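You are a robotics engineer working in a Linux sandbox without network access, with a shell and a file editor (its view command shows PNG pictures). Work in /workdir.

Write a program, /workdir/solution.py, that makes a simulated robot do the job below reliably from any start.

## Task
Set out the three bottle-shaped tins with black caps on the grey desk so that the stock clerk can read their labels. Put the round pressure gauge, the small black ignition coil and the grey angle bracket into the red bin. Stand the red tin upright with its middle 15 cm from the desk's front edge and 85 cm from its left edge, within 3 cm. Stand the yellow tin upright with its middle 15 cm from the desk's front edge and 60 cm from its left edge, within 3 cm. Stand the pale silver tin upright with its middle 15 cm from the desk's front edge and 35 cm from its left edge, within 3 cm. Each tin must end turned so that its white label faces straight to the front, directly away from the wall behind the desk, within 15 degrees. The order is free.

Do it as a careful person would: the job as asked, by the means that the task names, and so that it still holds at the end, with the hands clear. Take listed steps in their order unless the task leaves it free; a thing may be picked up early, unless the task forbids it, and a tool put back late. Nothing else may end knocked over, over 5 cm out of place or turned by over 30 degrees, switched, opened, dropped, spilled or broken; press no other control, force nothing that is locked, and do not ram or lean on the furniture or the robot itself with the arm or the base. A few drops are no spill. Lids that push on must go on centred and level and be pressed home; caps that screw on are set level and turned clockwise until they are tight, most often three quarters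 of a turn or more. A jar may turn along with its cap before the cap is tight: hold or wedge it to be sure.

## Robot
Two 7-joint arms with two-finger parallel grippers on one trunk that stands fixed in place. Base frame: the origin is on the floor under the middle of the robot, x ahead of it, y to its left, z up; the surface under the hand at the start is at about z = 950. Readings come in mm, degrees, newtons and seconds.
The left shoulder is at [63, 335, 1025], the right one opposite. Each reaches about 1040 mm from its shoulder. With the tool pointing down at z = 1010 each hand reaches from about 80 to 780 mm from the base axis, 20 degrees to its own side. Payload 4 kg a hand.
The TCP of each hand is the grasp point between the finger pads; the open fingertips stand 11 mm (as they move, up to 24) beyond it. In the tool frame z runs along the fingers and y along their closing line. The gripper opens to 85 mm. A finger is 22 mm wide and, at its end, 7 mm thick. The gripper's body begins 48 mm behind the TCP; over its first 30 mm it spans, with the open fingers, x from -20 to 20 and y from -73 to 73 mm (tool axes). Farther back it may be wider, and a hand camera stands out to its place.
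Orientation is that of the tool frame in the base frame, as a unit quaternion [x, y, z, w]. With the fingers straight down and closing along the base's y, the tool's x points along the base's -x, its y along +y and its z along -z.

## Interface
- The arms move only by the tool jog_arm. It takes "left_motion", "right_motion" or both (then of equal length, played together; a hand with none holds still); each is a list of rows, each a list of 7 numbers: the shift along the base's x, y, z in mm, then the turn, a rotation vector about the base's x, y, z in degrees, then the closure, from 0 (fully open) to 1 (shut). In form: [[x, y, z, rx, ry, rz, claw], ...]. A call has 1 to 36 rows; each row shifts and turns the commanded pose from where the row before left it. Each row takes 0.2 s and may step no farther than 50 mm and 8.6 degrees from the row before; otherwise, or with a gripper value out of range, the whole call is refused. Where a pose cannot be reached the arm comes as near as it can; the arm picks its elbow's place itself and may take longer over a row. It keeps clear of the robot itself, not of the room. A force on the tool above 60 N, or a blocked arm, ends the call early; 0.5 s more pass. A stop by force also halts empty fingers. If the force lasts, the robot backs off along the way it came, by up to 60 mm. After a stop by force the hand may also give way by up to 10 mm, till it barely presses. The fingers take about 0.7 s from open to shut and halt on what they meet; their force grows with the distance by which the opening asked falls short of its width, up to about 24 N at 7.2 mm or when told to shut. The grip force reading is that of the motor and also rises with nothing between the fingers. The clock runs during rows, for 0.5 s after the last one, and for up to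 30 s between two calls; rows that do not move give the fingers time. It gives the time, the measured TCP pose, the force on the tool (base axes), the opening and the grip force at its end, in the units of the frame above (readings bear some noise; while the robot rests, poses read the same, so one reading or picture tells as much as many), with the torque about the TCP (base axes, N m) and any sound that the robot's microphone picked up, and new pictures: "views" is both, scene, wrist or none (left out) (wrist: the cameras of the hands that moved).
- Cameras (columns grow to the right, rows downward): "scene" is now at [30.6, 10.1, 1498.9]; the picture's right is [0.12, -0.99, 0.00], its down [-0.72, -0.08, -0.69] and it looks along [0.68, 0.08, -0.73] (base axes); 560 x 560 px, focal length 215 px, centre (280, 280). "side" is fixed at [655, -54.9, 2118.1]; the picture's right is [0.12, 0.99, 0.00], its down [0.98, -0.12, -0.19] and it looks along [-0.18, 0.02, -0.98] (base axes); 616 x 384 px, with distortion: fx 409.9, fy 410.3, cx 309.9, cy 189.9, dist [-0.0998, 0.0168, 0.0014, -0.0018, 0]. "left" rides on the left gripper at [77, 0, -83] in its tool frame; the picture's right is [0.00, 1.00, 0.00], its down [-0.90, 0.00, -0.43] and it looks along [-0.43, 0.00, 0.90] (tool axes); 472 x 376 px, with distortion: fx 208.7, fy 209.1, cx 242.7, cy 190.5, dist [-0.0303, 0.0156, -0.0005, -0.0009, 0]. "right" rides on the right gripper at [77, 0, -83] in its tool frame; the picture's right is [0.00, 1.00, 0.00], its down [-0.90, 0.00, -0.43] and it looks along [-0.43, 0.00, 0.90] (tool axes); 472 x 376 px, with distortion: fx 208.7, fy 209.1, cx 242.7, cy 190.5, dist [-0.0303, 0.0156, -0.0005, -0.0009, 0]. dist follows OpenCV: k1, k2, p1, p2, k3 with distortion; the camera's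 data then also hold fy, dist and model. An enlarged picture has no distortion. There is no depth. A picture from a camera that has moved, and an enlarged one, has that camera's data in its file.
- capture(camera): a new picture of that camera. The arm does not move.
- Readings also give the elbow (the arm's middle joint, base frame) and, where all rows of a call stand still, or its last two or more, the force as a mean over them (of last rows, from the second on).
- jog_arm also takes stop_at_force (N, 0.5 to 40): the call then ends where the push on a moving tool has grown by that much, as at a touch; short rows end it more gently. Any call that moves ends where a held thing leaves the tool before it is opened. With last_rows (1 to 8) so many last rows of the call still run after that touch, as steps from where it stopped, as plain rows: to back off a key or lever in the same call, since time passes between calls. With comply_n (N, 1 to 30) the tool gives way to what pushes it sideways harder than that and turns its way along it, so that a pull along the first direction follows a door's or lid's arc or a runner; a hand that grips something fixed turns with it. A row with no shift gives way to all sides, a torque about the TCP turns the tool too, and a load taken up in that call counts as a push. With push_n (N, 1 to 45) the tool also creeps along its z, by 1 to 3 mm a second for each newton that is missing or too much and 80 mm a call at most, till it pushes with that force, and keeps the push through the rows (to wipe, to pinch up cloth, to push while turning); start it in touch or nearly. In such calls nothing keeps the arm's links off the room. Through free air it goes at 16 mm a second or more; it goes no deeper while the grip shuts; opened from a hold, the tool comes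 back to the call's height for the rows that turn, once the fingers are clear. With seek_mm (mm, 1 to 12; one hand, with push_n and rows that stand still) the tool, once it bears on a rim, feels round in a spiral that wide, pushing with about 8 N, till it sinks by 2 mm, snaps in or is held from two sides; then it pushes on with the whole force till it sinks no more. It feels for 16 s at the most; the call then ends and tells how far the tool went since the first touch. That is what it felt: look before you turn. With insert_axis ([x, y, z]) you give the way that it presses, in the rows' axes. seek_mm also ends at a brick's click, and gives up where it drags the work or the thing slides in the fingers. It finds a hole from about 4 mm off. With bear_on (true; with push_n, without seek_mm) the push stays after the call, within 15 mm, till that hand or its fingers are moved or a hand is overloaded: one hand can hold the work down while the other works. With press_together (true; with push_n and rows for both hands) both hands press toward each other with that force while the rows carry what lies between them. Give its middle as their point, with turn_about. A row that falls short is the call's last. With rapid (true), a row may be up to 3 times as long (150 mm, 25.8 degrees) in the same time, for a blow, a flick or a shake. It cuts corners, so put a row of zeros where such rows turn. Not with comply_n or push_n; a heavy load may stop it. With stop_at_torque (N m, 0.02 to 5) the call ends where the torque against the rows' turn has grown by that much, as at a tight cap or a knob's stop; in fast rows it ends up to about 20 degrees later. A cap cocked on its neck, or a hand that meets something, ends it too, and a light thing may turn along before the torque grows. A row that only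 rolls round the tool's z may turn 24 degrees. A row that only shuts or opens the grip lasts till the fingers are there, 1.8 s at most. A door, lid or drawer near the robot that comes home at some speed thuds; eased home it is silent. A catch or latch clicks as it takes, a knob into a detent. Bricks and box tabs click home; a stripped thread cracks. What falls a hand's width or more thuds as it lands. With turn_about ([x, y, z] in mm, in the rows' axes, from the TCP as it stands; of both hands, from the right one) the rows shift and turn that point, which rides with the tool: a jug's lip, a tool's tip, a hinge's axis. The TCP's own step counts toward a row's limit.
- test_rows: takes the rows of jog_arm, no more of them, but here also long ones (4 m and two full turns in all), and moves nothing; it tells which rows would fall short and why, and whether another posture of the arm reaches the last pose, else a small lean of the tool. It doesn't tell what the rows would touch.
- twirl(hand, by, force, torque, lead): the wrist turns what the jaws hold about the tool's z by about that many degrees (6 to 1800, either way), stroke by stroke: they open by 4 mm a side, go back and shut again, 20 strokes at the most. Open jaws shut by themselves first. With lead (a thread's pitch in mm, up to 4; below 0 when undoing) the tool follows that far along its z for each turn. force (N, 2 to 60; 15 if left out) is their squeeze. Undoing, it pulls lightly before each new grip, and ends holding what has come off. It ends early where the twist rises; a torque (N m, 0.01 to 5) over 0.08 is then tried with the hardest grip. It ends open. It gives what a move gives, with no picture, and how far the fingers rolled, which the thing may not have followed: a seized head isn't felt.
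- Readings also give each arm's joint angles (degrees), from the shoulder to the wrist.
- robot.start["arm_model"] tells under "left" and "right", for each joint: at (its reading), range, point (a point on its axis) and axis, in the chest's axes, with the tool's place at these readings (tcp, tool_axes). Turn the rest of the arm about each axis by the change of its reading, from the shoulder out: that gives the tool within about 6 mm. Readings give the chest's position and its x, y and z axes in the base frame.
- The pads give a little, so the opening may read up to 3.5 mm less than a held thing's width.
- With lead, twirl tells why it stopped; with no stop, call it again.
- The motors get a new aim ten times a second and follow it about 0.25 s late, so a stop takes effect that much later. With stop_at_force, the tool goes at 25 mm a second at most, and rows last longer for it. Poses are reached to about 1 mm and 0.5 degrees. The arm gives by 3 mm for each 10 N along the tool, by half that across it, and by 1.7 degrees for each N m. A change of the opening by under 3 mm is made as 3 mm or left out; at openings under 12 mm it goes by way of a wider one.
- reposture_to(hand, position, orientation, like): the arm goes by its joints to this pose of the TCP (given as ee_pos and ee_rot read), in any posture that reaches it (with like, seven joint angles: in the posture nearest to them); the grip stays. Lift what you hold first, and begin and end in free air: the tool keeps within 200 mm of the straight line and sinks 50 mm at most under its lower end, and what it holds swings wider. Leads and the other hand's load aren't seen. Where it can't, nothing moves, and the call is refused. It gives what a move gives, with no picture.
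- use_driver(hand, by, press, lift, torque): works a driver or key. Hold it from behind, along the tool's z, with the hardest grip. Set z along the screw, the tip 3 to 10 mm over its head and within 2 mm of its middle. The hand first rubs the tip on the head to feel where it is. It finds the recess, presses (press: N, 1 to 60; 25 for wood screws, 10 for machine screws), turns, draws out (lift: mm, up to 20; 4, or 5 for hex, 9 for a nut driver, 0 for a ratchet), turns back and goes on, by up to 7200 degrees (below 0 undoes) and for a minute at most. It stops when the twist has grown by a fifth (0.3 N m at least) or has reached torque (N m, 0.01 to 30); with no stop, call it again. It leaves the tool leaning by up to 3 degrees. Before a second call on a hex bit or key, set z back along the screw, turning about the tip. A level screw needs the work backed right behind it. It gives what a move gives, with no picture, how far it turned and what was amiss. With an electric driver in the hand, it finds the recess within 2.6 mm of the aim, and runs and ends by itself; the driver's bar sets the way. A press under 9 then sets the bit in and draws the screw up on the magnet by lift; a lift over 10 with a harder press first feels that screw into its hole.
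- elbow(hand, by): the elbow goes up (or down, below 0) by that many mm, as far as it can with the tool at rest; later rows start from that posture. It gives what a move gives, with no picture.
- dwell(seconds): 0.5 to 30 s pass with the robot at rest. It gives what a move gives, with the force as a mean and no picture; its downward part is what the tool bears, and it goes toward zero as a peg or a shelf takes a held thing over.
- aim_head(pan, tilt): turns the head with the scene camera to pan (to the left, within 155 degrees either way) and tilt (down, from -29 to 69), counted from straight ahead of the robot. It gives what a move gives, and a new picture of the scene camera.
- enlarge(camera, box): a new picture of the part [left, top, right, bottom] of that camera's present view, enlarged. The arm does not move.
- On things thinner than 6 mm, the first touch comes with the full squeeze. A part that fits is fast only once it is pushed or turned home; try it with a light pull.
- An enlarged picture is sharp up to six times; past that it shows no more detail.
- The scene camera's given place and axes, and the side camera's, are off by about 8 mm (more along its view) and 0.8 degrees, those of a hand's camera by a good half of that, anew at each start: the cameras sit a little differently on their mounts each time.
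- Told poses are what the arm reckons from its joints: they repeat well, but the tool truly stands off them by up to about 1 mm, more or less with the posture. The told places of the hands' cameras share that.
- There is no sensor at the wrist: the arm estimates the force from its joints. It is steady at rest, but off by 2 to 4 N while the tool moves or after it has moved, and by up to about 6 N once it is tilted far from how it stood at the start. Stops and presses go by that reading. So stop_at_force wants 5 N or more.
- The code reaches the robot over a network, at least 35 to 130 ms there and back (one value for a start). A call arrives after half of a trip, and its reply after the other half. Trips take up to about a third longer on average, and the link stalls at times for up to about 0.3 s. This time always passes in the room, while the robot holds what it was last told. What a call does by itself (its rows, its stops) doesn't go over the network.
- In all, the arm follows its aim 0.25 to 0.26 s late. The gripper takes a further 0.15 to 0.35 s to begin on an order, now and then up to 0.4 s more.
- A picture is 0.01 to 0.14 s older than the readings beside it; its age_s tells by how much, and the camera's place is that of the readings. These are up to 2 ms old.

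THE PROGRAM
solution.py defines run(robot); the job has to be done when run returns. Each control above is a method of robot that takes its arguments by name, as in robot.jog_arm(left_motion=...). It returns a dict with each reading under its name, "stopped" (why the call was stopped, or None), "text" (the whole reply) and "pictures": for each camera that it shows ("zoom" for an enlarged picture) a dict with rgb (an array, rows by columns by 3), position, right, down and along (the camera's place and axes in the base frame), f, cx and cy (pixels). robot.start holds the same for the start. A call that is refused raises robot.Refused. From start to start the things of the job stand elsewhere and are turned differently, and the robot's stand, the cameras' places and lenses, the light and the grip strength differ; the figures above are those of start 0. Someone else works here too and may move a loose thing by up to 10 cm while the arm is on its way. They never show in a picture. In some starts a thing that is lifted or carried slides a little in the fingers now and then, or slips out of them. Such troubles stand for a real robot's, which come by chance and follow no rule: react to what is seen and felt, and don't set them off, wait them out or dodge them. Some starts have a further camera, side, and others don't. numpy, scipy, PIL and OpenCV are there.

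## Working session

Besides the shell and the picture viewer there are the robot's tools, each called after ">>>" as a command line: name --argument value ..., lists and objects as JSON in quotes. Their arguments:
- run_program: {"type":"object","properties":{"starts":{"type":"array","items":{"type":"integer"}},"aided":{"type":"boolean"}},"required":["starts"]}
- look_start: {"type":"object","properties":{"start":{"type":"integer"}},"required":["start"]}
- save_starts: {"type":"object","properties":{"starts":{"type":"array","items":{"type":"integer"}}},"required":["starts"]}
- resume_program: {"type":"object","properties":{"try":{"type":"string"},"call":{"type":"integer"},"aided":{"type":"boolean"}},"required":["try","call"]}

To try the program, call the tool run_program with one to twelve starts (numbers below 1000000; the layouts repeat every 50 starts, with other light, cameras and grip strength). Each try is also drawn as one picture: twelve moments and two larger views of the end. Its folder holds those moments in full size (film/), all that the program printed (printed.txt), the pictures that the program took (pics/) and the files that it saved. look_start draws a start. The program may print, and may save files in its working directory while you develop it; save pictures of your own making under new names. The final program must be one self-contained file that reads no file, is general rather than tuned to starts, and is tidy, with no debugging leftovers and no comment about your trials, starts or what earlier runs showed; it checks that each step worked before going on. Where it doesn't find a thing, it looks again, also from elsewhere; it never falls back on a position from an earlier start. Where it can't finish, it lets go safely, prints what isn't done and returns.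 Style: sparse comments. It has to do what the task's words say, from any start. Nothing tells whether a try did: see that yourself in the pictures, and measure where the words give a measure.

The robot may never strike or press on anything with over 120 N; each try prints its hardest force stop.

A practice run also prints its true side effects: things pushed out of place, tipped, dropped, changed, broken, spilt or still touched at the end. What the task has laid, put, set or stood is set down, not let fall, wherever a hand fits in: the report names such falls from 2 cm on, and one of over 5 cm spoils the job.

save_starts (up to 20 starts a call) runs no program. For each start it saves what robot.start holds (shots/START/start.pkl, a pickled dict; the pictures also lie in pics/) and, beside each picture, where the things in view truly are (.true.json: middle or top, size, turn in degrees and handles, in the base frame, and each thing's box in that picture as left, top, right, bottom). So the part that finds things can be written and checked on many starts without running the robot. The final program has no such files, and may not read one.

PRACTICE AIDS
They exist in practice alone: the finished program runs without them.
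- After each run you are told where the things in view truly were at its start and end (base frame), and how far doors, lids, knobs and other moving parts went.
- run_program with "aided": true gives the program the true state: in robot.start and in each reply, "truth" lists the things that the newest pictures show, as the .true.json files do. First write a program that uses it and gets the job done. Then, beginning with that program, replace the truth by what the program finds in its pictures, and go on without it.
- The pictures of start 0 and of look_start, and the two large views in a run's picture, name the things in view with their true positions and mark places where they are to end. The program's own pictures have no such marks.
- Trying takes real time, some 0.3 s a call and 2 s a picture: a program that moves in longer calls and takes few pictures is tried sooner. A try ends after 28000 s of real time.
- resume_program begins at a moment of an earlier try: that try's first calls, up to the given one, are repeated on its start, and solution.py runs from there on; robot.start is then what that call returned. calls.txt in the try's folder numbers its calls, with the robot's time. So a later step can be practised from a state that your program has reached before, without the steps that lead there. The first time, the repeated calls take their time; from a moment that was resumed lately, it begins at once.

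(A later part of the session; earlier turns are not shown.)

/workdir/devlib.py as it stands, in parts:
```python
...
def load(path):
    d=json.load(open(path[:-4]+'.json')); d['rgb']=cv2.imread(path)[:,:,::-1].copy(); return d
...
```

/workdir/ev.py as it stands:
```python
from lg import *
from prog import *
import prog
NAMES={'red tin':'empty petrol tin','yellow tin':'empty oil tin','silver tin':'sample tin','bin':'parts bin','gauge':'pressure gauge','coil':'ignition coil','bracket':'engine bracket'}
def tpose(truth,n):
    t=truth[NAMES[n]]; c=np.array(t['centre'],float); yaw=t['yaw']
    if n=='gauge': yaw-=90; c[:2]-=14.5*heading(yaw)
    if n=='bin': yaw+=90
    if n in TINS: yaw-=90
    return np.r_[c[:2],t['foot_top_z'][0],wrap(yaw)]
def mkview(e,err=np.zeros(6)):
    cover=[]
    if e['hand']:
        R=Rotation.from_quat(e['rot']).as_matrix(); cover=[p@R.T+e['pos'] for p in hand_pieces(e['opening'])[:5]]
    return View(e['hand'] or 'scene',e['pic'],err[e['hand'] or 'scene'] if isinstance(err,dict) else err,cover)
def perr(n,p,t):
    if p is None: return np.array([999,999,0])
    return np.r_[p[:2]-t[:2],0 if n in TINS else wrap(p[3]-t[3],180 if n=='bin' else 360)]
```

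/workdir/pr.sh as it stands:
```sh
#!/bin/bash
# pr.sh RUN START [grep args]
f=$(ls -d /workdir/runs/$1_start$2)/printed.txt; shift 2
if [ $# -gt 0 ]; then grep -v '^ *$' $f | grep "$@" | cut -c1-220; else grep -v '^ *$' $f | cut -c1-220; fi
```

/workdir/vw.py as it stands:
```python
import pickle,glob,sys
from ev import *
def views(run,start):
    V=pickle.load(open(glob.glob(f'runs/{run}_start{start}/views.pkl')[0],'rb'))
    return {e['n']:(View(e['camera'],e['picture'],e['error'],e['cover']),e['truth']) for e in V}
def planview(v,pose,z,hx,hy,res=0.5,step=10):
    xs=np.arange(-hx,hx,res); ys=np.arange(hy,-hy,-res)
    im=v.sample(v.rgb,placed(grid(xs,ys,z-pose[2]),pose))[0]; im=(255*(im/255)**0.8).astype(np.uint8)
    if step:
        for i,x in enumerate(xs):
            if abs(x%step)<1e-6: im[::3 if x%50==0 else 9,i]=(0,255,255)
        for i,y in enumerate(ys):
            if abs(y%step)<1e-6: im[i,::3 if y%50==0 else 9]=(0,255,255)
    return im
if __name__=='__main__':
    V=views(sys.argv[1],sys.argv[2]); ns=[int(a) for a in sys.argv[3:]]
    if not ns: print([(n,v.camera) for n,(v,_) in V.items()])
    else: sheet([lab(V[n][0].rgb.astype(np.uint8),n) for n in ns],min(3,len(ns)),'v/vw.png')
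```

```bash
cd /workdir; ./pr.sh 013 9 | cut -c1-200 | grep -n -E "coil|bin|STOP|left the|TOUCH|right [0-9]+rows" | sed -n 1,400p | awk -F: '$1>60' | head -150
```

```text
62:   #68 t168 right 5rows [ 471.7 -211.3 1046.5] op 85.1 j [ 21  17   7  86  -2  77 -66]   
64:   #70 t170 right 2rows [ 469.  -212.8 1016.2] op 85.1 j [ 21  18   7  91  -2  71 -66]   
65:   #71 t172 right 7rows g [ 469.5 -212.7  975.1] op 85.1 j [ 21  20   7  96  -2  64 -66] row 7 (right hand): TOUCH  
67:   #72 t174 right 3rows [ 468.6 -213.2 1015.6] op 85.1 j [ 21  17   7  91  -2  71 -66]   
68:   #73 t175 right 6rows [ 468.5 -213.1 1199.1] op 85.1 j [ 20  17   7  58  -2 105 -66]   
69:   #74 t176 right 2rows [ 469.6 -213.1 1200.2] op 85.1 j [ 20  17   8  58  -2 105 -66]   
71:   #76 t178 right 5rows [ 470.2 -211.  1045.9] op 85.1 j [ 21  16   6  87  -2  76 -66]   
73:   #78 t180 right 2rows [ 469.8 -211.5 1015.9] op 85.1 j [ 20  18   6  91  -2  72 -65]   
74:   #79 t183 right 7rows g [ 468.8 -211.3  975.6] op 85.1 j [ 20  20   6  96  -2  64 -65] row 7 (right hand): TOUCH  
76:   #80 t184 right 3rows [ 468.6 -212.  1015.9] op 85.1 j [ 21  17   6  92  -2  71 -65]   
77:   #81 t186 right 6rows [ 468.1 -211.8 1200.1] op 85.1 j [ 20  16   7  59  -2 105 -65]   
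78:   #82 t187 right 2rows [ 469.1 -211.6 1199.8] op 85.1 j [ 20  17   7  58  -2 105 -65]   
80:   #84 t189 right 5rows [ 471.3 -211.3 1045.9] op 85.1 j [ 20  17   6  86  -2  77 -65]   
82:   #86 t190 right 2rows [ 468.2 -213.5 1016.3] op 85.1 j [ 20  17   6  92  -2  71 -66]   
83:   #87 t193 right 7rows g [ 468.8 -212.4  975.1] op 85.1 j [ 20  20   6  96  -2  65 -66] row 7 (right hand): TOUCH  
85:   #88 t194 right 3rows [ 468.  -212.9 1015.8] op 85.1 j [ 21  17   6  92  -2  71 -67]   
86:   #89 t196 right 6rows [ 467.3 -212.3 1199.4] op 85.1 j [ 20  16   7  59  -2 105 -67]   
87:   #90 t197 right 2rows [ 469.4 -213.4 1199.4] op 85.1 j [ 20  17   7  58  -2 105 -66]   
89:   #92 t199 right 5rows [ 470.8 -211.5 1046.4] op 85.1 j [ 20  16   6  87  -2  77 -66]   
91:   #94 t200 right 2rows [ 469.3 -211.8 1015.8] op 85.1 j [ 20  18   6  91  -2  72 -66]   
92:   #95 t203 right 7rows g [ 469.3 -213.1  975.2] op 85.1 j [ 20  20   6  96  -2  64 -66] row 7 (right hand): TOUCH  
94:   #96 t204 right 3rows [ 468.8 -213.4 1015.5] op 85.1 j [ 20  17   6  92  -2  71 -65]   
95:   #97 t206 right 6rows [ 468.8 -212.9 1199.8] op 85.1 j [ 20  17   7  58  -2 105 -66]   
96:   #98 t207 right 2rows [ 468.9 -212.8 1199.6] op 85.1 j [ 20  17   7  58  -2 105 -66]   
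98:   #100 t209 right 5rows [ 471.3 -211.4 1046.9] op 85.1 j [ 20  17   6  86  -2  77 -66]   
100:   #102 t211 right 2rows [ 468.5 -212.8 1015.6] op 85.1 j [ 20  18   6  91  -2  71 -65]   
101:   #103 t213 right 7rows g [ 468.8 -212.   974.9] op 85.1 j [ 20  20   6  96  -2  65 -66] row 7 (right hand): TOUCH  
103:   #105 t216 right 4rows [ 468.7 -213.3  981. ] op 66.0 j [ 20  20   6  95  -2  66 -66]   
105:   #106 t219 right 12rows [ 550.2 -355.1 1044.7] op 66.0 j [  8  25  18  75  -8  80 -83]   
106:spot#107 bin scene True [0.81] [ 554.1 -352.   950.    -3.3] ERR [-2.9 -5.   0.   0.7]
107:   #108 t222 right 7rows g [ 551.4 -355.2 1001.3] op 66.0 j [  8  27  17  80  -8  74 -82]   
108:   #109 t224 right 11rows g [ 551.  -356.1  985. ] op 66.0 j [  8  28  17  82  -8  71 -82] row 8 (right hand): TOUCH  
109:   #110 t225 right 6rows g [ 551.2 -356.2  985. ] op 66.0 j [  8  28  17  82  -8  71 -82] row 3 (right hand): TOUCH  
110:   #111 t227 right 4rows [ 550.4 -356.3  984.9] op 66.0 j [  8  28  17  82  -8  71 -82]   
111:   #112 t228 right 4rows [ 550.3 -356.3  984.9] op 80.5 j [  8  27  17  83  -8  71 -82]   
112:   #113 t230 right 3rows [ 551.  -355.8 1025. ] op 80.5 j [  8  26  18  78  -8  77 -83]   
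113:   #114 t231 right 6rows [ 550.4 -356.3 1199.7] op 80.5 j [  5  28  19  42  -9 111 -84]   
114:   #115 t233 right 4rows [ 550.4 -356.3 1199.8] op 85.1 j [  5  28  19  42  -9 111 -84]   
115:   #116 t237 right 14rows [ 523.7 -350.5 1199.4] op 85.1 j [ -2  23   1  49   0 108   1]   
116:spot#117 bin right True [0.81, 0.81] [ 559.1 -347.2  950.   175.8] ERR [ 2.1 -0.2  0.  -0.2]
118:   #119 t243 right 23rows [ 411.2 -406.8 1221.1] op 85.1 j [   8    8   26   66   -4  107 -139]   
119:   #121 t246 right 12rows [ 453.6 -428.6 1219.8] op 85.1 j [ -2  15  18  58  -5 108 -67]   
120:   #123 t249 right 12rows [ 484.8 -394.9 1219.9] op 85.1 j [ -6  19   5  52  -2 110   2]   
121:   #125 t252 right 12rows [ 463.7 -352.6 1220. ] op 85.1 j [ -9  15  -9  57   2 108  71]   
122:   #127 t256 right 12rows [ 417.1 -360.9 1220. ] op 85.1 j [-19   9 -18  65   3 106 142]   
123:   #129 t261 right 24rows [ 353.4 -513.7 1199.7] op 85.1 j [-26   5   7  73  -1 102   1]   
124:spot#130 coil right True [0.72] [ 357.3 -510.   950.   149.7] ERR [ 1.3 -1.   0.   0.7]
125:   #131 t263 right 5rows [ 357.6 -509.6 1049.8] op 85.1 j [-26   6   6 100   0  75   2]   
126:spot#132 coil right True [0.74] [ 355.8 -510.   950.   150.9] ERR [-0.2 -1.   0.   1.9]
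127:   #133 t265 right 2rows [ 355.5 -510.1 1019.6] op 85.1 j [-26   7   6 104  -1  69   4]   
128:   #134 t267 right 7rows g [ 356.2 -509.8  974.7] op 85.1 j [-26  10   6 110  -1  60   4]   
129:spot#135 coil right True [0.68] [ 355.3 -509.5  950.   148.4] ERR [-0.7 -0.5  0.  -0.6]
130:   #136 t270 right 4rows [ 356.2 -510.1  975.4] op 45.9 j [-26  10   6 110  -1  60   5]   
131:slot coil [ 632.8 -353.2  978.8 -152.4    0. ] crowd [2.9]
132:   #137 t275 right 29rows [ 571.1 -389.  1050.1] op 36.0 j [   1   29   14   68   -7   84 -112] row 20 (right hand): the held thing left the tool  
133:   #138 t276 right 4rows [ 571.2 -389.1 1050.1] op 36.0 j [   1   29   14   68   -7   84 -112]   
134:   #139 t279 right 11rows [ 633.2 -352.6 1070.9] op 36.0 j [   6   38   20   48  -12   95 -145]   
135:spot#140 bin scene True [0.79] [ 555.9 -352.2  950.   175.7] ERR [-1.1 -5.2  0.  -0.3]
136:   #141 t282 right 8rows g [ 633.4 -353.7 1023.7] op 36.0 j [   7   38   20   57  -12   86 -144] row 8 (right hand): TOUCH  
137:   #142 t284 right 16rows g [ 633.1 -353.8 1023.5] op 36.0 j [   7   38   20   57  -12   86 -144] row 3 (right hand): TOUCH  
138:   #143 t285 right 16rows g [ 633.2 -353.5 1023.5] op 36.0 j [   7   38   20   57  -12   87 -145] row 3 (right hand): TOUCH  
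139:   #144 t286 right 4rows [ 633.2 -353.5 1023.5] op 36.0 j [   7   39   20   56  -12   87 -145]   
140:   #145 t292 right 27rows [ 355.  -510.1 1050.7] op 36.0 j [-25   6   6 100   0  74   3]   
141:the coil met something on its way down
142:   #146 t295 right 24rows g [ 355.1 -510.5 1023.9] op 36.0 j [-26   7   7 104  -1  70   5] row 10 (right hand): TOUCH  
143:   #147 t296 right 16rows g [ 355.6 -510.5 1023.4] op 36.0 j [-26   7   7 104  -1  70   5] row 3 (right hand): TOUCH  
144:   #148 t298 right 4rows [ 355.7 -510.2 1023.6] op 50.2 j [-26   7   7 104  -1  70   4]   
145:   #149 t299 right 3rows [ 355.7 -509.7 1063.8] op 50.5 j [-25   5   7  98   0  77   4]   
146:   #150 t301 right 5rows [ 355.6 -510.1 1199.5] op 50.5 j [-25   5   8  73  -1 102   4]   
147:   #151 t303 right 4rows [ 355.7 -510.1 1199.5] op 85.1 j [-25   5   8  73  -1 102   4]   
148:   #152 t305 right 7rows [ 529.5 -346.9 1200.4] op 85.1 j [ -4  24  -4  47   2 109   0]   
149:spot#153 bin right True [0.79, 0.79] [ 453.9 -443.   950.    12.5] ERR [ 0.9  0.   0.  -0.5]
151:   #155 t312 right 21rows [ 515.  -392.2 1219.9] op 85.1 j [   5   23   26   46  -11  112 -136]   
152:   #157 t315 right 12rows [ 559.6 -409.6 1219.5] op 85.1 j [ -4  29  13  36  -7 113 -68]   
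153:   #159 t318 right 12rows [ 591.  -372.3 1219.8] op 85.1 j [ -5  32   0  31   0 112   0]   
154:   #161 t321 right 12rows [ 564.8 -334.4 1219.9] op 85.1 j [ -6  29 -13  36   7 112  70]   
155:   #163 t324 right 12rows [ 520.2 -344.  1219.8] op 85.1 j [-14  25 -26  44  12 112 137]   
156:   #165 t330 right 24rows [ 499.8    2.9 1200.6] op 36.3 j [ 37  34   0  30   0 110 -54]   
158:   #167 t332 right 5rows [ 499.3    1.3 1059.4] op 36.3 j [ 37  34   0  57   0  89 -55]   
160:   #169 t333 right 2rows [ 500.3    0.6 1030.5] op 36.3 j [ 36  35  -1  61   0  85 -55]   
161:   #170 t336 right 7rows g [499.4   0.6 985.6] op 36.3 j [ 36  35  -2  68   2  76 -56]   
163:   #172 t338 right 4rows [499.5   1.  986.6] op 7.9 j [ 36  35  -2  68   2  76 -55]   
165:   #173 t344 right 23rows [ 522.3 -407.8 1060.8] op 7.9 j [-10  22  -1  76   1  82  22]   
166:spot#174 bin scene True [0.73, 0.73] [ 449.4 -449.   950.    13. ] ERR [-3.6 -6.   0.   0. ]
167:   #175 t347 right 8rows g [ 524.  -408.1 1011.5] op 7.9 j [-10  24  -1  83   0  74  22]   
168:   #176 t349 right 11rows g [ 524.1 -408.3  994.5] op 7.9 j [-10  24  -1  85   0  71  22] row 8 (right hand): TOUCH  
169:   #177 t350 right 6rows g [ 524.5 -408.4  994.1] op 7.9 j [-10  24  -1  85   1  71  22] row 3 (right hand): TOUCH  
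170:   #178 t352 right 4rows [ 524.5 -408.4  994.1] op 7.9 j [-10  24  -1  85   1  71  22]   
171:   #179 t354 right 4rows [ 524.5 -408.4  994.2] op 21.4 j [-10  24  -1  85   1  71  22]   
172:   #180 t355 right 3rows [ 523.7 -407.9 1034.2] op 21.4 j [-10  23  -1  80   0  78  22]   
173:   #181 t356 right 5rows [ 523.7 -407.8 1200.5] op 21.4 j [-10  24   0  48   0 108  22]   
174:   #182 t359 right 4rows [ 523.9 -407.8 1200.2] op 85.1 j [-10  24   0  48   0 108  22]   
175:   #183 t360 right 6rows [ 424.2 -443.7 1199.9] op 85.1 j [-13  10   6  67  -1 103   2]   
176:spot#184 bin right True [0.7, 0.7] [ 454.6 -446.   950.    13.3] ERR [ 1.6 -3.   0.   0.3]
178:spot#185 coil right True [0.69] [ 360.7 -511.   950.   146.5] ERR [-1.3 -2.  -4.  -3.5]
180:   #186 t364 right 4rows [ 329.6 -469.9 1199.5] op 85.1 j [-18  -1  10  79   0 102   0]   
183:   #188 t368 right 14rows [ 641.7  -88.7 1199.9] op 85.1 j [ 19  37 -11  28   8  98  -2]   
185:   #190 t369 right 2rows [ 643.4  -90.2 1172.6] op 85.1 j [ 19  39 -10  29   8  98  -1]   
186:   #191 t371 right 7rows g [ 643.2  -88.5 1127.8] op 85.1 j [ 19  38 -10  39   8  91  -2]   
188:   #193 t374 right 4rows [ 642.7  -87.7 1128.1] op 44.9 j [ 19  38 -10  39   8  91  -3]   
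189:   #194 t377 right 13rows [ 399.3 -157.3 1156.7] op 44.9 j [ 13   0 -14  87   0  80   2]   
190:   #195 t380 right 12rows g [ 398.2 -156.6 1128.8] op 44.9 j [ 13   0 -14  92   0  75   2] row 11 (right hand): TOUCH  
191:   #196 t381 right 4rows [ 398.2 -157.4 1128.6] op 44.9 j [ 13   0 -14  92   0  75   2]   
192:   #197 t383 right 4rows [ 398.1 -157.4 1128.5] op 85.1 j [ 13   0 -14  92   0  75   2]   
193:   #198 t384 right 3rows [ 398.5 -157.7 1168.8] op 85.1 j [ 13   0 -14  85   0  82   1]   
194:   #199 t385 right 2rows [ 398.5 -157.  1199.8] op 85.1 j [ 13   1 -14  79   0  88   1]   
195:   #200 t388 right 10rows [ 329.9 -470.8 1199.7] op 85.1 j [-13  -1  15  79   0 102   1]   
198:   #202 t391 right 9rows [ 395.8 -154.8 1199.6] op 85.1 j [ 18  11 -13  67   2 103 -32]   
200:   #204 t392 right 2rows [ 399.4 -156.5 1172.9] op 85.1 j [ 17  10 -13  72   2  98 -31]   
201:   #205 t394 right 7rows g [ 399.5 -157.1 1127.7] op 85.1 j [ 16  10 -13  81   2  90 -31]   
203:   #207 t396 right 4rows [ 399.4 -157.1 1128. ] op 44.9 j [ 16  10 -13  81   2  89 -31]   
204:   #208 t400 right 13rows [ 401.2 -154.8 1157.8] op 44.9 j [ 11  11 -21  75   4  95  35]   
205:   #209 t402 right 12rows g [ 401.6 -155.8 1128.3] op 44.9 j [ 10  11 -21  80   4  90  35] row 11 (right hand): TOUCH  
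206:   #210 t404 right 4rows [ 401.6 -155.8 1128.3] op 44.9 j [ 10  11 -21  80   4  90  35]   
207:   #211 t406 right 4rows [ 401.6 -155.9 1128.2] op 85.1 j [ 10  11 -20  80   4  90  35]   
208:   #212 t407 right 3rows [ 401.1 -156.1 1168.8] op 85.1 j [ 11  11 -20  73   4  97  36]   
209:   #213 t408 right 2rows [ 400.8 -155.9 1199.5] op 85.1 j [ 12  12 -21  66   4 103  35]   
210:   #214 t412 right 15rows [ 330.7 -470.1 1199.4] op 85.1 j [-19  -1   8  79   0 102   1]   
213:   #216 t415 right 10rows [ 397.8 -158.1 1200.1] op 85.1 j [ 13  11 -19  66   4 104  -3]   
215:   #218 t416 right 2rows [ 401.5 -158.8 1172.8] op 85.1 j [ 12  11 -19  72   4  98  -2]   
216:   #219 t418 right 7rows g [ 402.3 -158.9 1128.3] op 85.1 j [ 11  10 -19  81   3  90  -2]   
218:   #221 t421 right 4rows [ 402.1 -158.6 1128.7] op 44.9 j [ 11  10 -19  81   3  90  -2]   
219:   #222 t422 right 4rows [ 401.5 -155.7 1157.9] op 44.9 j [ 12  10 -20  75   4  95   4]   
220:   #223 t425 right 12rows g [ 401.3 -156.5 1128.8] op 44.9 j [ 11  10 -20  80   3  90   4] row 11 (right hand): TOUCH  
221:   #224 t426 right 4rows [ 401.5 -156.5 1128.9] op 44.9 j [ 11  10 -20  80   3  90   4]   
222:   #225 t428 right 4rows [ 401.4 -156.4 1128.8] op 84.8 j [ 11  10 -20  80   3  90   4]   
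223:   #226 t429 right 3rows [ 401.4 -155.7 1168.9] op 84.8 j [ 12  11 -20  73   3  97   4]   
224:   #227 t430 right 2rows [ 401.4 -155.9 1200.2] op 84.8 j [ 13  12 -20  66   4 103   4]   
225:   #228 t433 right 10rows [ 329.3 -470.4 1199.9] op 84.8 j [-19  -1   9  79   0 102   1]   
237:   #238 t449 left 12rows g [ 399.2   96.3 1127.5] op 44.6 j [ 25   3 -10  91   1  72   0] row 12 (left hand): TOUCH  
252:   #252 t472 left 12rows g [ 400.7   94.3 1127.9] op 44.9 j [ 29  14  -7  75   2  91 -14] row 12 (left hand): TOUCH  
271:   #267 t500 left 12rows g [ 403.2  344.5 1128.5] op 44.6 j [  14    4   18   88   -1   89 -102] row 11 (left hand): TOUCH  
286:   #281 t522 left 12rows g [ 403.1  344.7 1128.6] op 44.9 j [ 8  4 12 88 -1 89 30] row 11 (left hand): TOUCH  
294:   #288 t532 right 4rows [ 425.4 -445.2 1199.4] op 84.8 j [-14  10   5  67  -1 103   2]   
295:spot#289 bin right True [0.7] [ 454.6 -446.   950.    12.8] ERR [ 1.6 -3.   0.  -0.2]
297:spot#290 coil right True [0.7] [ 360.7 -510.4  950.   148.7] ERR [-1.3 -1.4 -4.  -1.3]
299:   #291 t535 right 4rows [ 329.4 -469.6 1200.3] op 84.8 j [-19  -1   9  79   0 102   1]   
```

```bash
cd /workdir; sed -n 200,225p src/d_job.py; cat src/z_dev.py; cat pr.sh sum.sh; ls
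```

```text
        near, far = np.minimum(start, end), np.maximum(start, end)
        ways = [[np.r_[x, y, far[2], twist, near[4]], end]
                for x in np.linspace(max(near[0] - 120, 300), far[0], 4)
                for y in np.linspace(near[1] - 60, far[1] + 60, 5) for twist in (start[3], end[3])]
        return min([[end]] + ways, key=lambda stops: cost(stops)[0])

    def travel(self, arm, end):
        """Moves the empty hand above all things, the other hand out of its way."""
        if end is not arm.rest:
            self.park(*(other for other in self.arms if other is not arm))
        if arm.position[2] < HOVER - 5:
            arm.move(raised(arm.here, HOVER))
        arm.move(*self.route(arm, arm.here, end))
        if arm.askew:
            arm.repose(arm.reachable(end))

    def park(self, *arms):
        for arm in arms:
            if np.abs(arm.here - arm.rest).max() > 10:
                self.travel(arm, arm.rest)

    def follow(self, arm, name, grasp, must_show=False):
        """Looks at the thing under the hand and gives the grasp as it fits its present pose."""
        before = self.poses[name]
        if not self.spot(name, self.hand_view(arm)) and must_show:
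            self.lost.add(name)


# ---- dev only
import time as _time, pickle as _pickle, traceback as _tb
_NAMES={'red tin':'empty petrol tin','yellow tin':'empty oil tin','silver tin':'sample tin','bin':'parts bin','gauge':'pressure gauge','coil':'ignition coil','bracket':'engine bracket'}
_S=dict(truth={},n=0,t=0,views=[])
np.set_printoptions(precision=1,suppress=True,linewidth=200)
def _tpose(n):
    t=_S['truth'].get(_NAMES[n])
    if t is None: return None
    c=np.array(t['centre'],float); yaw=t['yaw']
    if n=='gauge': yaw-=90; c[:2]-=14.5*heading(yaw)
    if n=='bin': yaw+=90
    if n in TINS: yaw-=90
    return np.r_[c[:2],t['foot_top_z'][0],wrap(yaw)]
class _Robot:
    def __init__(s,r):
        s.r=r; s.start=r.start; s.Refused=r.Refused
        for t in r.start.get('truth',[]): _S['truth'][t['name']]=t
    def __getattr__(s,k):
        def f(**kw):
            out=getattr(s.r,k)(**kw); _S['n']+=1; _S['t']=out.get('time',_S['t'])
            for t in out.get('truth',[]): _S['truth'][t['name']]=t
            if k=='jog_arm':
                h='left' if 'left_motion' in kw else 'right'
                print('   #%d t%.0f %s %drows%s'%(_S['n'],_S['t'],h,len(kw[h+'_motion']),' g' if 'stop_at_force' in kw else ''),np.array(out[h+'_ee_pos']),'op',out[h+'_opening'],'j',np.round(out[h+'_joint angles']).astype(int),(out['stopped'] or '').replace('the force on the tool changed by as much as was asked','TOUCH').split(';')[0].replace('stopped in ',''),[out[q] for q in out if 'reach' in q] or '',out.get('sound',''))
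            if k=='reposture_to': print('   #%d repose'%_S['n'],kw['hand'],np.array(out[kw['hand']+'_ee_pos']),np.round(out[kw['hand']+'_joint angles']).astype(int),out['stopped'] or '')
            return out
        return f
_settle=settle
def settle(view,kind,pose):
    r=_settle(view,kind,pose); _S.setdefault('sc',[]).append(r[0]); return r
def _wrap(name,after):
    f=getattr(Job,name)
    def g(self,*a,**k):
        _S['sc']=[]
        r=f(self,*a,**k); after(self,r,*a); return r
    setattr(Job,name,g)
def _err(n,p):
    t=_tpose(n)
    if t is None: return ''
    return 'ERR %s'%np.r_[p[:3]-t[:3],0 if n in TINS else wrap(p[3]-t[3],180 if n=='bin' else 360)]
_wrap('spot',lambda s,r,n,v,*a:print('spot#%d'%_S['n'],n,v.camera,r,np.round(sorted(_S['sc'])[::-1][:2],2).tolist(),*((s.poses[n],_err(n,s.poses[n])) if r else ())))
def _sv(s,r):
    print('SURVEY corner',s.corner,{k:np.round(v,1).tolist() for k,v in s.errors.items()})
    for n,p in s.poses.items(): print('  ',n,p,_err(n,p))
_wrap('survey',_sv)
_wrap('inspect',lambda s,r,n:print('INSPECT',n,s.labels[n],'turn %.1f'%s.turn_needed(n),'true',_tpose(n)))
_wrap('bin_slot',lambda s,r,arm,n,load,m:print('slot',n,r,'crowd',s.crowding(arm,r[None],min(arm.opening+14,85),18,load,n)))
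_wrap('route',lambda s,r,*a:len(r)>1 and print('route',*r))
for _n in ('hand_view','head_view'):
    _wrap(_n,lambda s,r,*a:_S['views'].append(dict(n=_S['n'],camera=r.camera,picture=r.picture,error=s.errors[r.camera],cover=r.cover,truth=dict(_S['truth']))))
_run=run
def run(robot):
    t0=_time.process_time()
    try: _run(_Robot(robot))
    except Exception: print(_tb.format_exc())
    _pickle.dump(_S['views'],open('views.pkl','wb'))
    print('calls',_S['n'],'time',_S['t'],'cpu %.0f'%(_time.process_time()-t0)); print(' '*3000)
#!/bin/bash
# pr.sh RUN START [grep args]
f=$(ls -d /workdir/runs/$1_start$2)/printed.txt; shift 2
if [ $# -gt 0 ]; then grep -v '^ *$' $f | grep "$@" | cut -c1-220; else grep -v '^ *$' $f | cut -c1-220; fi
#!/bin/bash
for d in $(ls -d /workdir/runs/$1_start* | sort -V); do echo "== ${d##*start}: $(grep -E '^(the|no |All|Not|Trace|calls|.*Error)' $d/printed.txt | uniq -c | sed 's/^ *1 //; s/^ *//' | cut -c1-110 | tr '\n' '|')"; done
build.sh
collect.py
dev.sh
devdrop.sh
devlib.py
dr.py
drop_hook.py
ev.py
explore1.py
lg.py
mont.py
pics
pr.sh
prog.py
runs
shots
show.py
solution.py
src
src_v10
start0
sum.sh
t1.py
t10.py
t11.py
t12.py
t13.py
t14.py
t15.py
t16.py
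t2.py
t3.py
t4.py
t5.py
t6.py
t7.py
t8.py
t9.py
tile.py
v
vw.py
```

```bash
cd /workdir; cat src/a_shapes.py; ls runs/013_start9 runs/013_start9/film; python vw.py 013 9 | head -80; ./pr.sh 013 9 | sed -n 50,66p
```

```text
"""Puts three parts into the red bin and sets out three tins with their labels to the front.

Lengths are in mm and angles in degrees. A thing's pose is (x, y, z of its underside, yaw).
A hand's waypoint is (x, y, z, twist, lean): at twist 0 its camera points away from the
shoulder, and lean swings the fingers outward.
"""
from dataclasses import dataclass
from itertools import product

import cv2
import numpy as np
from scipy.optimize import least_squares
from scipy.spatial import KDTree
from scipy.spatial.transform import Rotation

DESK = 950.0
BIN_FLOOR = DESK + 4
BIN_RIM = DESK + 60
FROM_FRONT = 150.0
FROM_LEFT = {"red tin": 850.0, "yellow tin": 600.0, "silver tin": 350.0}
TINS = tuple(FROM_LEFT)
PARTS = ("gauge", "coil", "bracket")
TIN_RADIUS = 48.0
HOVER = 1200.0
OPEN = 85.0
MAX_TWIST = 160.0
UPPER_ARM, FOREARM, HAND = 420.8, 314.3, 309.5
DESK_CELLS = [np.array([x, y, DESK]) for x in (330, 530, 730) for y in range(-650, 600, 200)]
DOWN = Rotation.from_quat([0, 1, 0, 0])
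PRINT_HEIGHT, PRINT_HALF_ANGLE = 69.0, 31.5
MOUNT_SPREAD = {"scene": (8, 8, 12, 0.8, 0.8, 0.8),
                "left": (4, 4, 8, 0.5, 0.5, 0.5), "right": (4, 4, 8, 0.5, 0.5, 0.5)}


# ---------------------------------------------------------------- shapes

def wrap(angle, period=360.0):
    return (angle + period / 2) % period - period / 2


def heading(angle):
    return np.stack([np.cos(np.radians(angle)), np.sin(np.radians(angle))], -1)


def bearing(vector):
    return np.degrees(np.arctan2(vector[..., 1], vector[..., 0]))


def apart(a, b):
    return np.hypot(a[..., 0] - b[..., 0], a[..., 1] - b[..., 1])


def raised(point, z):
    return np.r_[point[:2], z, point[3:]]


def about_z(angle):
    return Rotation.from_euler("z", angle, degrees=True).as_matrix()


def placed(points, pose):
    return points @ about_z(pose[3]).T + pose[:3]


def local(points, pose):
    return (points - pose[:3]) @ about_z(pose[3])


def drum(radius, z0, z1, x=0.0, top=None, sides=32):
    rim = heading(np.arange(sides) * 360 / sides)
    return np.vstack([np.c_[rim * r + (x, 0), np.full(sides, z)]
                      for r, z in ((radius, z0), (top or radius, z1))])


def block(x0, x1, y0, y1, z0, z1):
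    return np.array(list(product((x0, x1), (y0, y1), (z0, z1))), float)


def slab_distance(*excess):
    excess = np.stack(excess)
    return np.sqrt((np.maximum(excess, 0) ** 2).sum(0)) + np.minimum(excess.max(0), 0)


def block_distance(p, x0, x1, y0, y1, z0, z1):
    return slab_distance(*(np.maximum(low - p[..., i], p[..., i] - high)
                           for i, (low, high) in enumerate(((x0, x1), (y0, y1), (z0, z1)))))


def drum_distance(p, radius, height):
    return slab_distance(np.hypot(p[..., 0], p[..., 1]) - radius, p[..., 2] - height)


def tin_distance(p):
    return np.minimum.reduce([drum_distance(p, r, h) for r, h in ((48, 130), (36, 143), (23, 175))])


def bin_distance(p):
    return np.maximum(block_distance(p, -150, 150, -80, 80, -99, 60),
                      -block_distance(p, -145, 145, -75, 75, -999, 999))


def gauge_distance(p):
    return np.minimum(drum_distance(p, 33, 26), block_distance(p, 0, 61, -7, 7, -99, 20))


def coil_distance(p):
    return block_distance(p, -36, 36, -23, 23, -99, 32)


def bracket_distance(p):
    return np.minimum(block_distance(p, -45, 45, -25, 25, -99, 8),
                      block_distance(p, 37, 45, -25, 25, -99, 30))


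def paleness(rgb):
    return np.sqrt(rgb[..., 1:].min(-1) / 255)


def redness(rgb):
    return np.clip(2.2 * (rgb[..., 0] - 1.5 * rgb[..., 1:].max(-1)) / (rgb[..., 0] + 25), 0, 1)


def yellowness(rgb):
    return np.clip(2.5 * (rgb[..., :2].min(-1) - 1.25 * rgb[..., 2]) / (rgb[..., 0] + 25), 0, 1)


def brassiness(rgb):
    return np.clip(1.5 * np.log((rgb[..., 1] + 15) / (rgb[..., 2] + 15)), -0.5, 0.5)


@dataclass
class Kind:
    """layers: pairs of a picture feature and convex pieces with their shades (None: any)."""
    layers: list
    distance: callable
    plane: float
    margin: float
    grain: float
    yaws: np.ndarray
    least: float

    @property
    def body(self):
        return [piece for _, pieces in self.layers for piece, _ in pieces]


def tin_kind(feature):
    pieces = [(drum(44, 0, 5, top=48), 1), (drum(48, 5, 42), 1), (drum(48, 42, 96), None),
              (drum(48, 96, 125), 1), (drum(48, 125, 152, top=21), 1), (drum(22.5, 157, 175), 0)]
    return Kind([(feature, pieces)], tin_distance, 130, 12, 3.0, np.zeros(1), 0.57)


KINDS = {
    "red tin": tin_kind(redness),
    "yellow tin": tin_kind(yellowness),
    "silver tin": tin_kind(paleness),
    "bin": Kind([(redness, [(block(-150, 150, -79, 79, 0, 60), 1)])],
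                bin_distance, 45, 20, 5.0, np.arange(0, 180, 7.5), 0.65),
    "gauge": Kind([(paleness, [(drum(32, 0, 25), 0), (drum(31, 25, 25), 0.7), (drum(27, 25, 25), 1)]),
                   (brassiness, [(block(32, 60, -5, 5, 9, 17), 1), (drum(32, 26, 26), 0)])],
                  gauge_distance, 25, 7, 2.5, np.arange(0, 360, 15.0), 0.65),
    "coil": Kind([(paleness, [(block(-35, 35, -23, -5, 0, 13), -0.1), (block(-34, 34, -22, -6, 14, 14), 0.35),
                              (block(16, 34, 10, 19, 14, 22), -0.2), (block(-16, 16, -10, 22, 2, 29), -0.25),
                              (block(-10, 10, 1.5, 10.5, 32, 32), 1)]),
                  (paleness, [(block(-10, 10, 1.5, 10.5, 32, 32), 1)])],
                 coil_distance, 32, 6, 1.5, np.arange(0, 360, 12.0), 0.63),
    "bracket": Kind([(paleness, [(block(-45, 45, -25, 25, 0, 8), None), (block(-45, 25, -25, 25, 8, 8), 1),
                                 (drum(4, 8, 8), -1), (drum(4, 8, 8, x=-30), -1),
                                 (block(37, 45, -25, 25, 8, 30), None), (block(38, 44, -24, 24, 30, 30), 1)])],
                    bracket_distance, 8, 9, 2.0, np.arange(0, 360, 10.0), 0.72),
}


def fingertip(opening):
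    """How far the fingertips stand beyond the TCP."""
    return np.sqrt(57.5 ** 2 - (opening / 2 - 5.5) ** 2) - 33


def hand_pieces(opening):
    """Convex pieces of the hand in the tool frame; the first five show in its own camera."""
    y, tip = opening / 2, fingertip(opening)

    def loft(*sections):
        return np.array([(x, v, z) for half, y0, y1, z in sections for x in (-half, half) for v in (y0, y1)])

    pad = loft((11, y, y + 7, tip), (11, y, y + 9, tip - 16), (11, y, y + 11, tip - 32))
    link = loft((12, y, y + 11, tip - 32), (17, y - 3, y + 27, tip - 42),
                (20, y - 8, y + 32, tip - 54), (20, 8, y / 2 + 51, -82))
    wrist = drum(45, -90, -260, sides=8)
    return [pad, link, pad * (1, -1, 1), link * (1, -1, 1), block(-36, 36, -36, 36, -82, -62), wrist,
            block(62, 104, -15, 15, -112, -66), block(45, 88, -46, 46, -180, -135),
            block(-63, -38, -19, 19, -118, -66)]


def filled(pieces):
    """The corners of convex pieces with the points halfway between them, thinned out."""
    points = np.vstack([((piece[:, None] + piece[None]) / 2).reshape(-1, 3) for piece in pieces])
    return points[np.unique(np.round(points / 9), axis=0, return_index=True)[1]]
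runs/013_start9:
calls.txt
film
film.png
pics
printed.txt
solution.py
views.pkl

runs/013_start9/film:
00_0s.png
01_22s.png
02_68s.png
03_104s.png
04_122s.png
05_162s.png
06_193s.png
07_243s.png
08_292s.png
09_367s.png
10_437s.png
11_536s.png
[(6, 'scene'), (7, 'scene'), (8, 'scene'), (10, 'left'), (12, 'left'), (14, 'left'), (17, 'left'), (20, 'right'), (22, 'right'), (25, 'right'), (27, 'right'), (28, 'right'), (31, 'right'), (33, 'right'), (35, 'right'), (38, 'right'), (40, 'right'), (42, 'right'), (44, 'right'), (47, 'right'), (51, 'right'), (53, 'right'), (59, 'right'), (61, 'right'), (67, 'right'), (69, 'right'), (75, 'right'), (77, 'right'), (83, 'right'), (85, 'right'), (91, 'right'), (93, 'right'), (99, 'right'), (101, 'right'), (104, 'right'), (107, 'scene'), (117, 'right'), (118, 'right'), (120, 'right'), (122, 'right'), (124, 'right'), (126, 'right'), (128, 'right'), (130, 'right'), (132, 'right'), (135, 'right'), (140, 'scene'), (153, 'right'), (154, 'right'), (156, 'right'), (158, 'right'), (160, 'right'), (162, 'right'), (164, 'right'), (166, 'right'), (168, 'right'), (171, 'right'), (174, 'scene'), (184, 'right'), (185, 'right'), (187, 'scene'), (189, 'right'), (192, 'right'), (201, 'scene'), (203, 'right'), (206, 'right'), (215, 'scene'), (217, 'right'), (220, 'right'), (229, 'scene'), (230, 'scene'), (232, 'left'), (235, 'left'), (244, 'scene'), (246, 'left'), (249, 'left'), (258, 'scene'), (259, 'scene'), (261, 'left'), (264, 'left'), (273, 'scene'), (275, 'left'), (278, 'left'), (287, 'scene'), (289, 'right'), (290, 'right'), (292, 'scene'), (293, 'scene'), (294, 'scene')]
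   #57 t155 right 6rows [ 468.6 -212.9 1200.2] op 85.1 j [ 21  17   8  58  -3 105 -66]   
   #58 t156 right 2rows [ 468.7 -212.6 1200.1] op 85.1 j [ 21  17   8  58  -2 105 -66]   
spot#59 gauge right True [0.91] [ 470.7 -211.4  950.   169. ] ERR [-1.5 -0.6  0.   0. ]
   #60 t158 right 5rows [ 470.2 -211.7 1045.6] op 85.1 j [ 21  16   7  87  -2  76 -65]   
spot#61 gauge right True [0.87] [ 468.4 -213.3  950.   167.5] ERR [-3.9 -2.5  0.  -1.5]
   #62 t160 right 2rows [ 468.8 -212.9 1016.2] op 85.1 j [ 21  18   7  91  -2  72 -66]   
   #63 t162 right 7rows g [ 468.8 -212.9  975.2] op 85.1 j [ 21  20   7  96  -2  65 -66] row 7 (right hand): TOUCH  
the fingers met something over the gauge
   #64 t163 right 3rows [ 467.4 -213.4 1015.4] op 85.1 j [ 21  17   7  92  -2  71 -66]   
   #65 t165 right 6rows [ 467.9 -213.8 1199.8] op 85.1 j [ 21  16   8  59  -2 105 -66]   
   #66 t166 right 2rows [ 468.  -213.7 1199.6] op 85.1 j [ 21  16   8  59  -2 105 -66]   
spot#67 gauge right True [0.91] [ 470.9 -211.8  950.   168.3] ERR [-1.4 -1.   0.  -0.7]
   #68 t168 right 5rows [ 471.7 -211.3 1046.5] op 85.1 j [ 21  17   7  86  -2  77 -66]   
spot#69 gauge right True [0.87] [ 469.  -213.   950.   167.5] ERR [-3.2 -2.3  0.  -1.5]
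   #70 t170 right 2rows [ 469.  -212.8 1016.2] op 85.1 j [ 21  18   7  91  -2  71 -66]   
   #71 t172 right 7rows g [ 469.5 -212.7  975.1] op 85.1 j [ 21  20   7  96  -2  64 -66] row 7 (right hand): TOUCH  
the fingers met something over the gauge
```

```bash
cd /workdir; python vw.py 013 9 61 67 104 140; grep -n "^ *6[23] \|^ *71 \|^ *103 " runs/013_start9/calls.txt | cut -c1-400; grep -h " g \[" runs/01[03]_start*/printed.txt | awk '{print}' | grep -E "7rows g" | grep -E " 9[67][0-9]\.[0-9]\]" | cut -c1-150 | head -50
```

```text
62:62 159.5 s jog_arm
63:63 162.2 s jog_arm
71:71 172.5 s jog_arm
103:103 213.4 s jog_arm
   #31 t107 right 7rows g [ 394.  -220.   970.4] op 85.3 j [ 26  11   9 110  -2  60  34]   
   #51 t144 right 7rows g [ 294.7 -420.5  974.6] op 72.4 j [ 11  -4  30 124   2  59 -86]   
   #64 t160 right 7rows g [ 295.  -420.   974.2] op 72.4 j [ 11  -4  32 124   2  59 -85]   
   #77 t176 right 7rows g [ 294.8 -420.1  974.8] op 72.4 j [ 10  -3  29 124   2  60 -84]   
   #31 t111 right 7rows g [ 394.7 -185.6  970.4] op 85.1 j [ 43  13  25 108  -6  61 -12]   
   #56 t159 right 7rows g [ 396.5 -316.3  974.6] op 72.5 j [ -7   9 -10 111   2  60  78]   
   #30 t109 right 7rows g [ 561.2 -359.8  971.4] op 85.1 j [  9  30  20  82 -11  70  34]   
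   #49 t147 right 7rows g [ 397.  -361.3  973.9] op 71.9 j [  2   9   8 111  -2  60  14]   
   #31 t110 right 7rows g [ 410.1 -281.1  970.5] op 85.1 j [ 28  11  24 110  -5  60  28]   
   #51 t151 right 7rows g [ 396.4 -404.9  975.4] op 72.5 j [-12  10   0 110   0  61 -50]   
   #31 t111 right 7rows g [ 461.6 -197.6  971.3] op 85.2 j [ 23  20   6  97  -3  64 -31]   
   #51 t149 right 7rows g [ 436.3 -307.1  974.5] op 72.5 j [ -8  15 -14 104   4  62  -2]   
   #30 t105 right 7rows g [ 431.2 -178.   971.6] op 85.1 j [ 35  17  17 101  -6  62  74]   
   #50 t140 right 7rows g [ 313.8 -213.4  974.7] op 72.3 j [ 21   1  -3 120   0  59  -8]   
   #30 t110 right 7rows g [ 357.8 -126.9  970.5] op 85.0 j [ 25  13 -11 107   2  60 -41]   
   #49 t148 right 7rows g [ 351.6 -307.9  974.2] op 72.5 j [  1   3  -3 118   0  59 -21]   
   #62 t164 right 7rows g [ 351.1 -306.8  974.3] op 72.5 j [  1   3  -3 118   0  59 -21]   
   #31 t109 right 7rows g [ 406.9 -185.8  970.5] op 85.1 j [ 39  14  20 106  -6  61 -53]   
   #66 t165 right 7rows g [ 356.1 -510.2  975.1] op 72.3 j [ -9  10  26 110  -5  61   5]   
   #42 t127 right 7rows g [ 396.9 -136.8  970.4] op 85.2 j [ 17  17 -17 103   5  62  60]   
   #72 t183 right 7rows g [ 465.2 -348.6  975.1] op 85.2 j [  2  17   6 100  -2  63 -22]   
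   #45 t136 right 7rows g [ 402.2 -165.4  969.8] op 85.1 j [ 23  14  -3 105   0  61 -14]   
   #77 t191 right 7rows g [ 466.4 -349.6  974.3] op 59.6 j [ 15  18  24 100  -8  64 -37]   
   #45 t138 right 7rows g [ 442.1 -186.9  970.1] op 85.3 j [ 21  18   1 100   0  62 -52]   
   #77 t200 right 7rows g [ 454.9 -387.6  974.6] op 85.3 j [  4  16  16 101  -5  63  13]   
   #46 t140 right 7rows g [ 407.  -186.3  970.7] op 85.1 j [ 25  14   4 105  -1  61 -57]   
   #55 t152 right 7rows g [ 469.  -212.6  975.1] op 85.1 j [ 21  20   7  96  -2  64 -66] row 7 (right hand): TOUCH  
   #63 t162 right 7rows g [ 468.8 -212.9  975.2] op 85.1 j [ 21  20   7  96  -2  65 -66] row 7 (right hand): TOUCH  
   #71 t172 right 7rows g [ 469.5 -212.7  975.1] op 85.1 j [ 21  20   7  96  -2  64 -66] row 7 (right hand): TOUCH  
   #79 t183 right 7rows g [ 468.8 -211.3  975.6] op 85.1 j [ 20  20   6  96  -2  64 -65] row 7 (right hand): TOUCH  
   #87 t193 right 7rows g [ 468.8 -212.4  975.1] op 85.1 j [ 20  20   6  96  -2  65 -66] row 7 (right hand): TOUCH  
   #95 t203 right 7rows g [ 469.3 -213.1  975.2] op 85.1 j [ 20  20   6  96  -2  64 -66] row 7 (right hand): TOUCH  
   #103 t213 right 7rows g [ 468.8 -212.   974.9] op 85.1 j [ 20  20   6  96  -2  65 -66] row 7 (right hand): TOUCH  
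   #134 t267 right 7rows g [ 356.2 -509.8  974.7] op 85.1 j [-26  10   6 110  -1  60   4]   
```

View /workdir/v/vw.png

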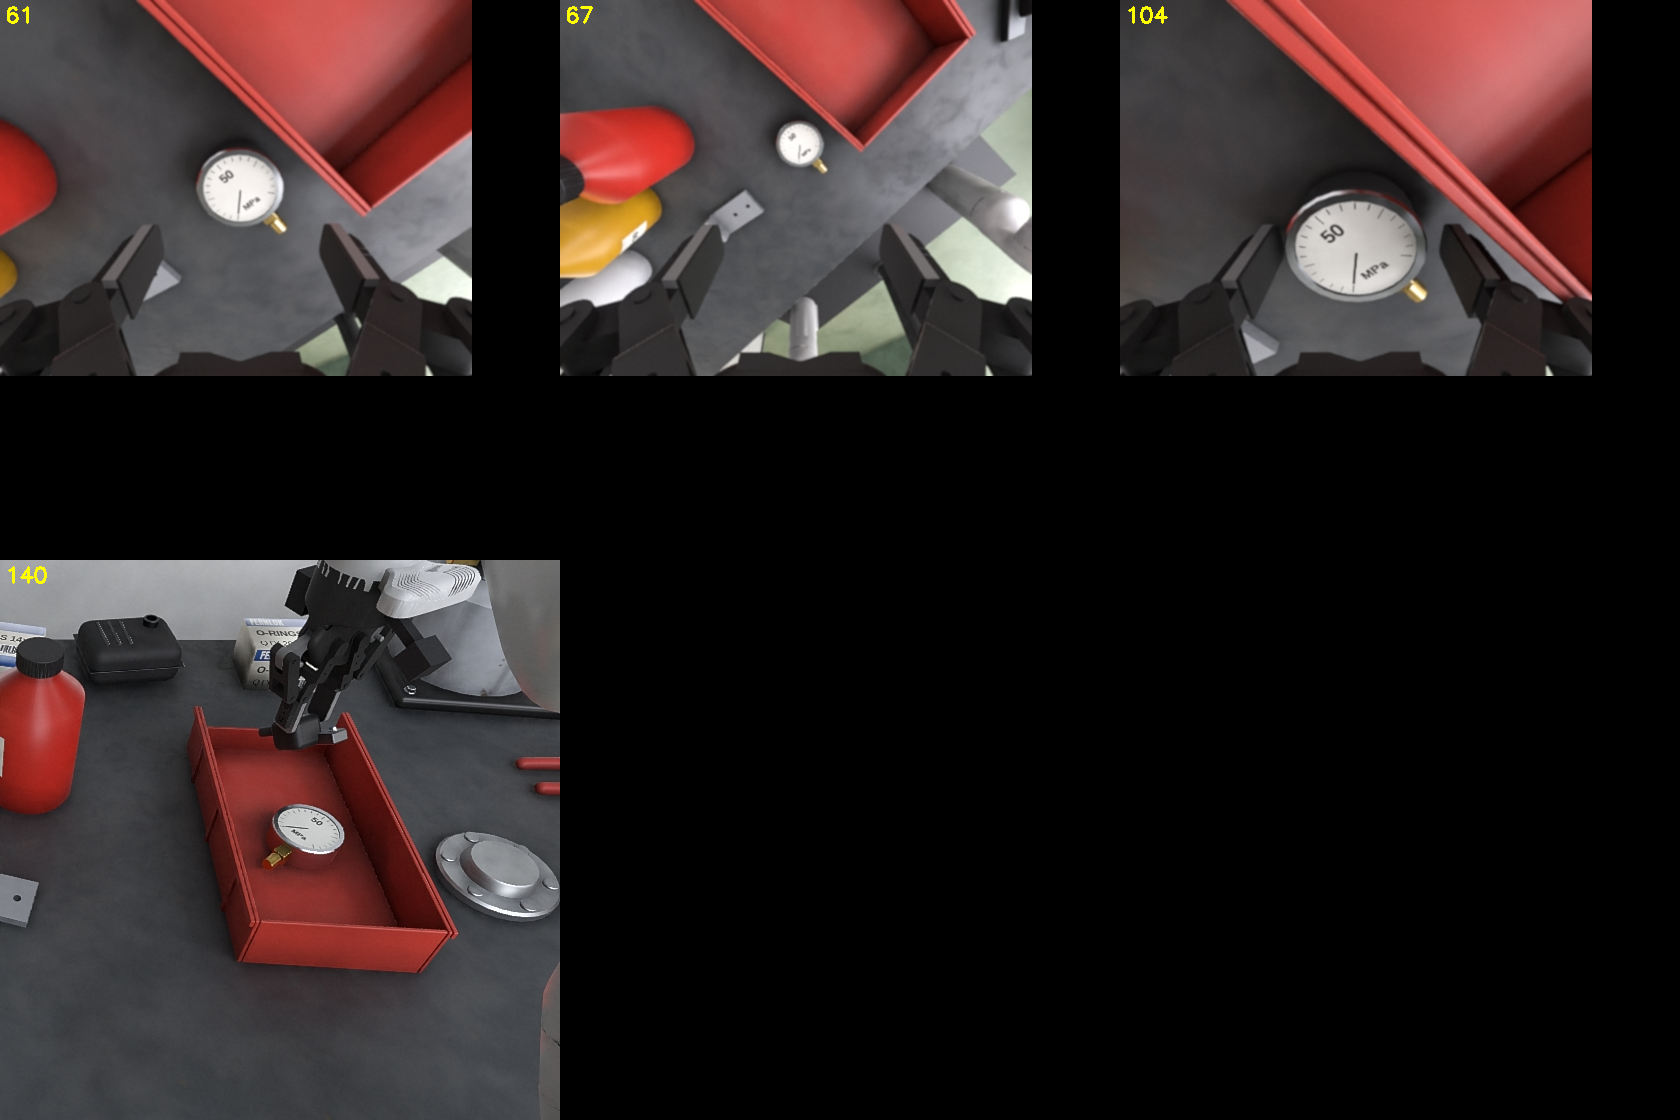

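```bash
cd /workdir; cat vw.py; cat > t17.py <<'E'
from vw import *
E
python - <<'E'
import pickle,cv2,numpy as np
vs=pickle.load(open('/workdir/runs/013_start9/views.pkl','rb'))
out=[]
for v in vs:
    if v['n'] in (135,140,153):
        im=v['picture']['rgb'][...,::-1]
        print(v['n'],im.shape,{k:(t['centre'],t.get('foot_top_z'),t.get('yaw'),t.get('size')) for k,t in v['truth'].items() if k in('ignition coil','parts bin')})
        if v['n']==140: im=im[60:260,200:400]
        out.append(cv2.resize(im,(800,int(800*im.shape[0]/im.shape[1])),interpolation=cv2.INTER_CUBIC))
H=max(o.shape[0] for o in out)
cv2.imwrite('/workdir/v/z.png',np.hstack([np.pad(o,((0,H-o.shape[0]),(0,0),(0,0))) for o in out[:2]]))
E
```

```text
import pickle,glob,sys
from ev import *
def views(run,start):
    V=pickle.load(open(glob.glob(f'runs/{run}_start{start}/views.pkl')[0],'rb'))
    return {e['n']:(View(e['camera'],e['picture'],e['error'],e['cover']),e['truth']) for e in V}
def planview(v,pose,z,hx,hy,res=0.5,step=10):
    xs=np.arange(-hx,hx,res); ys=np.arange(hy,-hy,-res)
    im=v.sample(v.rgb,placed(grid(xs,ys,z-pose[2]),pose))[0]; im=(255*(im/255)**0.8).astype(np.uint8)
    if step:
        for i,x in enumerate(xs):
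            if abs(x%step)<1e-6: im[::3 if x%50==0 else 9,i]=(0,255,255)
        for i,y in enumerate(ys):
            if abs(y%step)<1e-6: im[i,::3 if y%50==0 else 9]=(0,255,255)
    return im
if __name__=='__main__':
    V=views(sys.argv[1],sys.argv[2]); ns=[int(a) for a in sys.argv[3:]]
    if not ns: print([(n,v.camera) for n,(v,_) in V.items()])
    else: sheet([lab(V[n][0].rgb.astype(np.uint8),n) for n in ns],min(3,len(ns)),'v/vw.png')
135 (376, 472, 3) {'parts bin': ([557.0, -347.0, 980.0], [950.0, 1010.0], 86.0, [160.0, 300.0, 60.0]), 'ignition coil': ([356.0, -509.0, 966.0], [950.0, 982.0], 149.0, [72.0, 46.0, 32.0])}
140 (560, 560, 3) {'parts bin': ([557.0, -347.0, 980.0], [950.0, 1010.0], 86.0, [160.0, 300.0, 60.0]), 'ignition coil': ([635.0, -357.0, 1035.0], [1001.0, 1070.0], 26.0, [72.0, 46.0, 32.0])}
153 (376, 472, 3) {'parts bin': ([453.0, -443.0, 980.0], [950.0, 1010.0], 103.0, [160.0, 300.0, 60.0]), 'ignition coil': ([362.0, -509.0, 970.0], [954.0, 986.0], 150.0, [72.0, 46.0, 32.0])}
```

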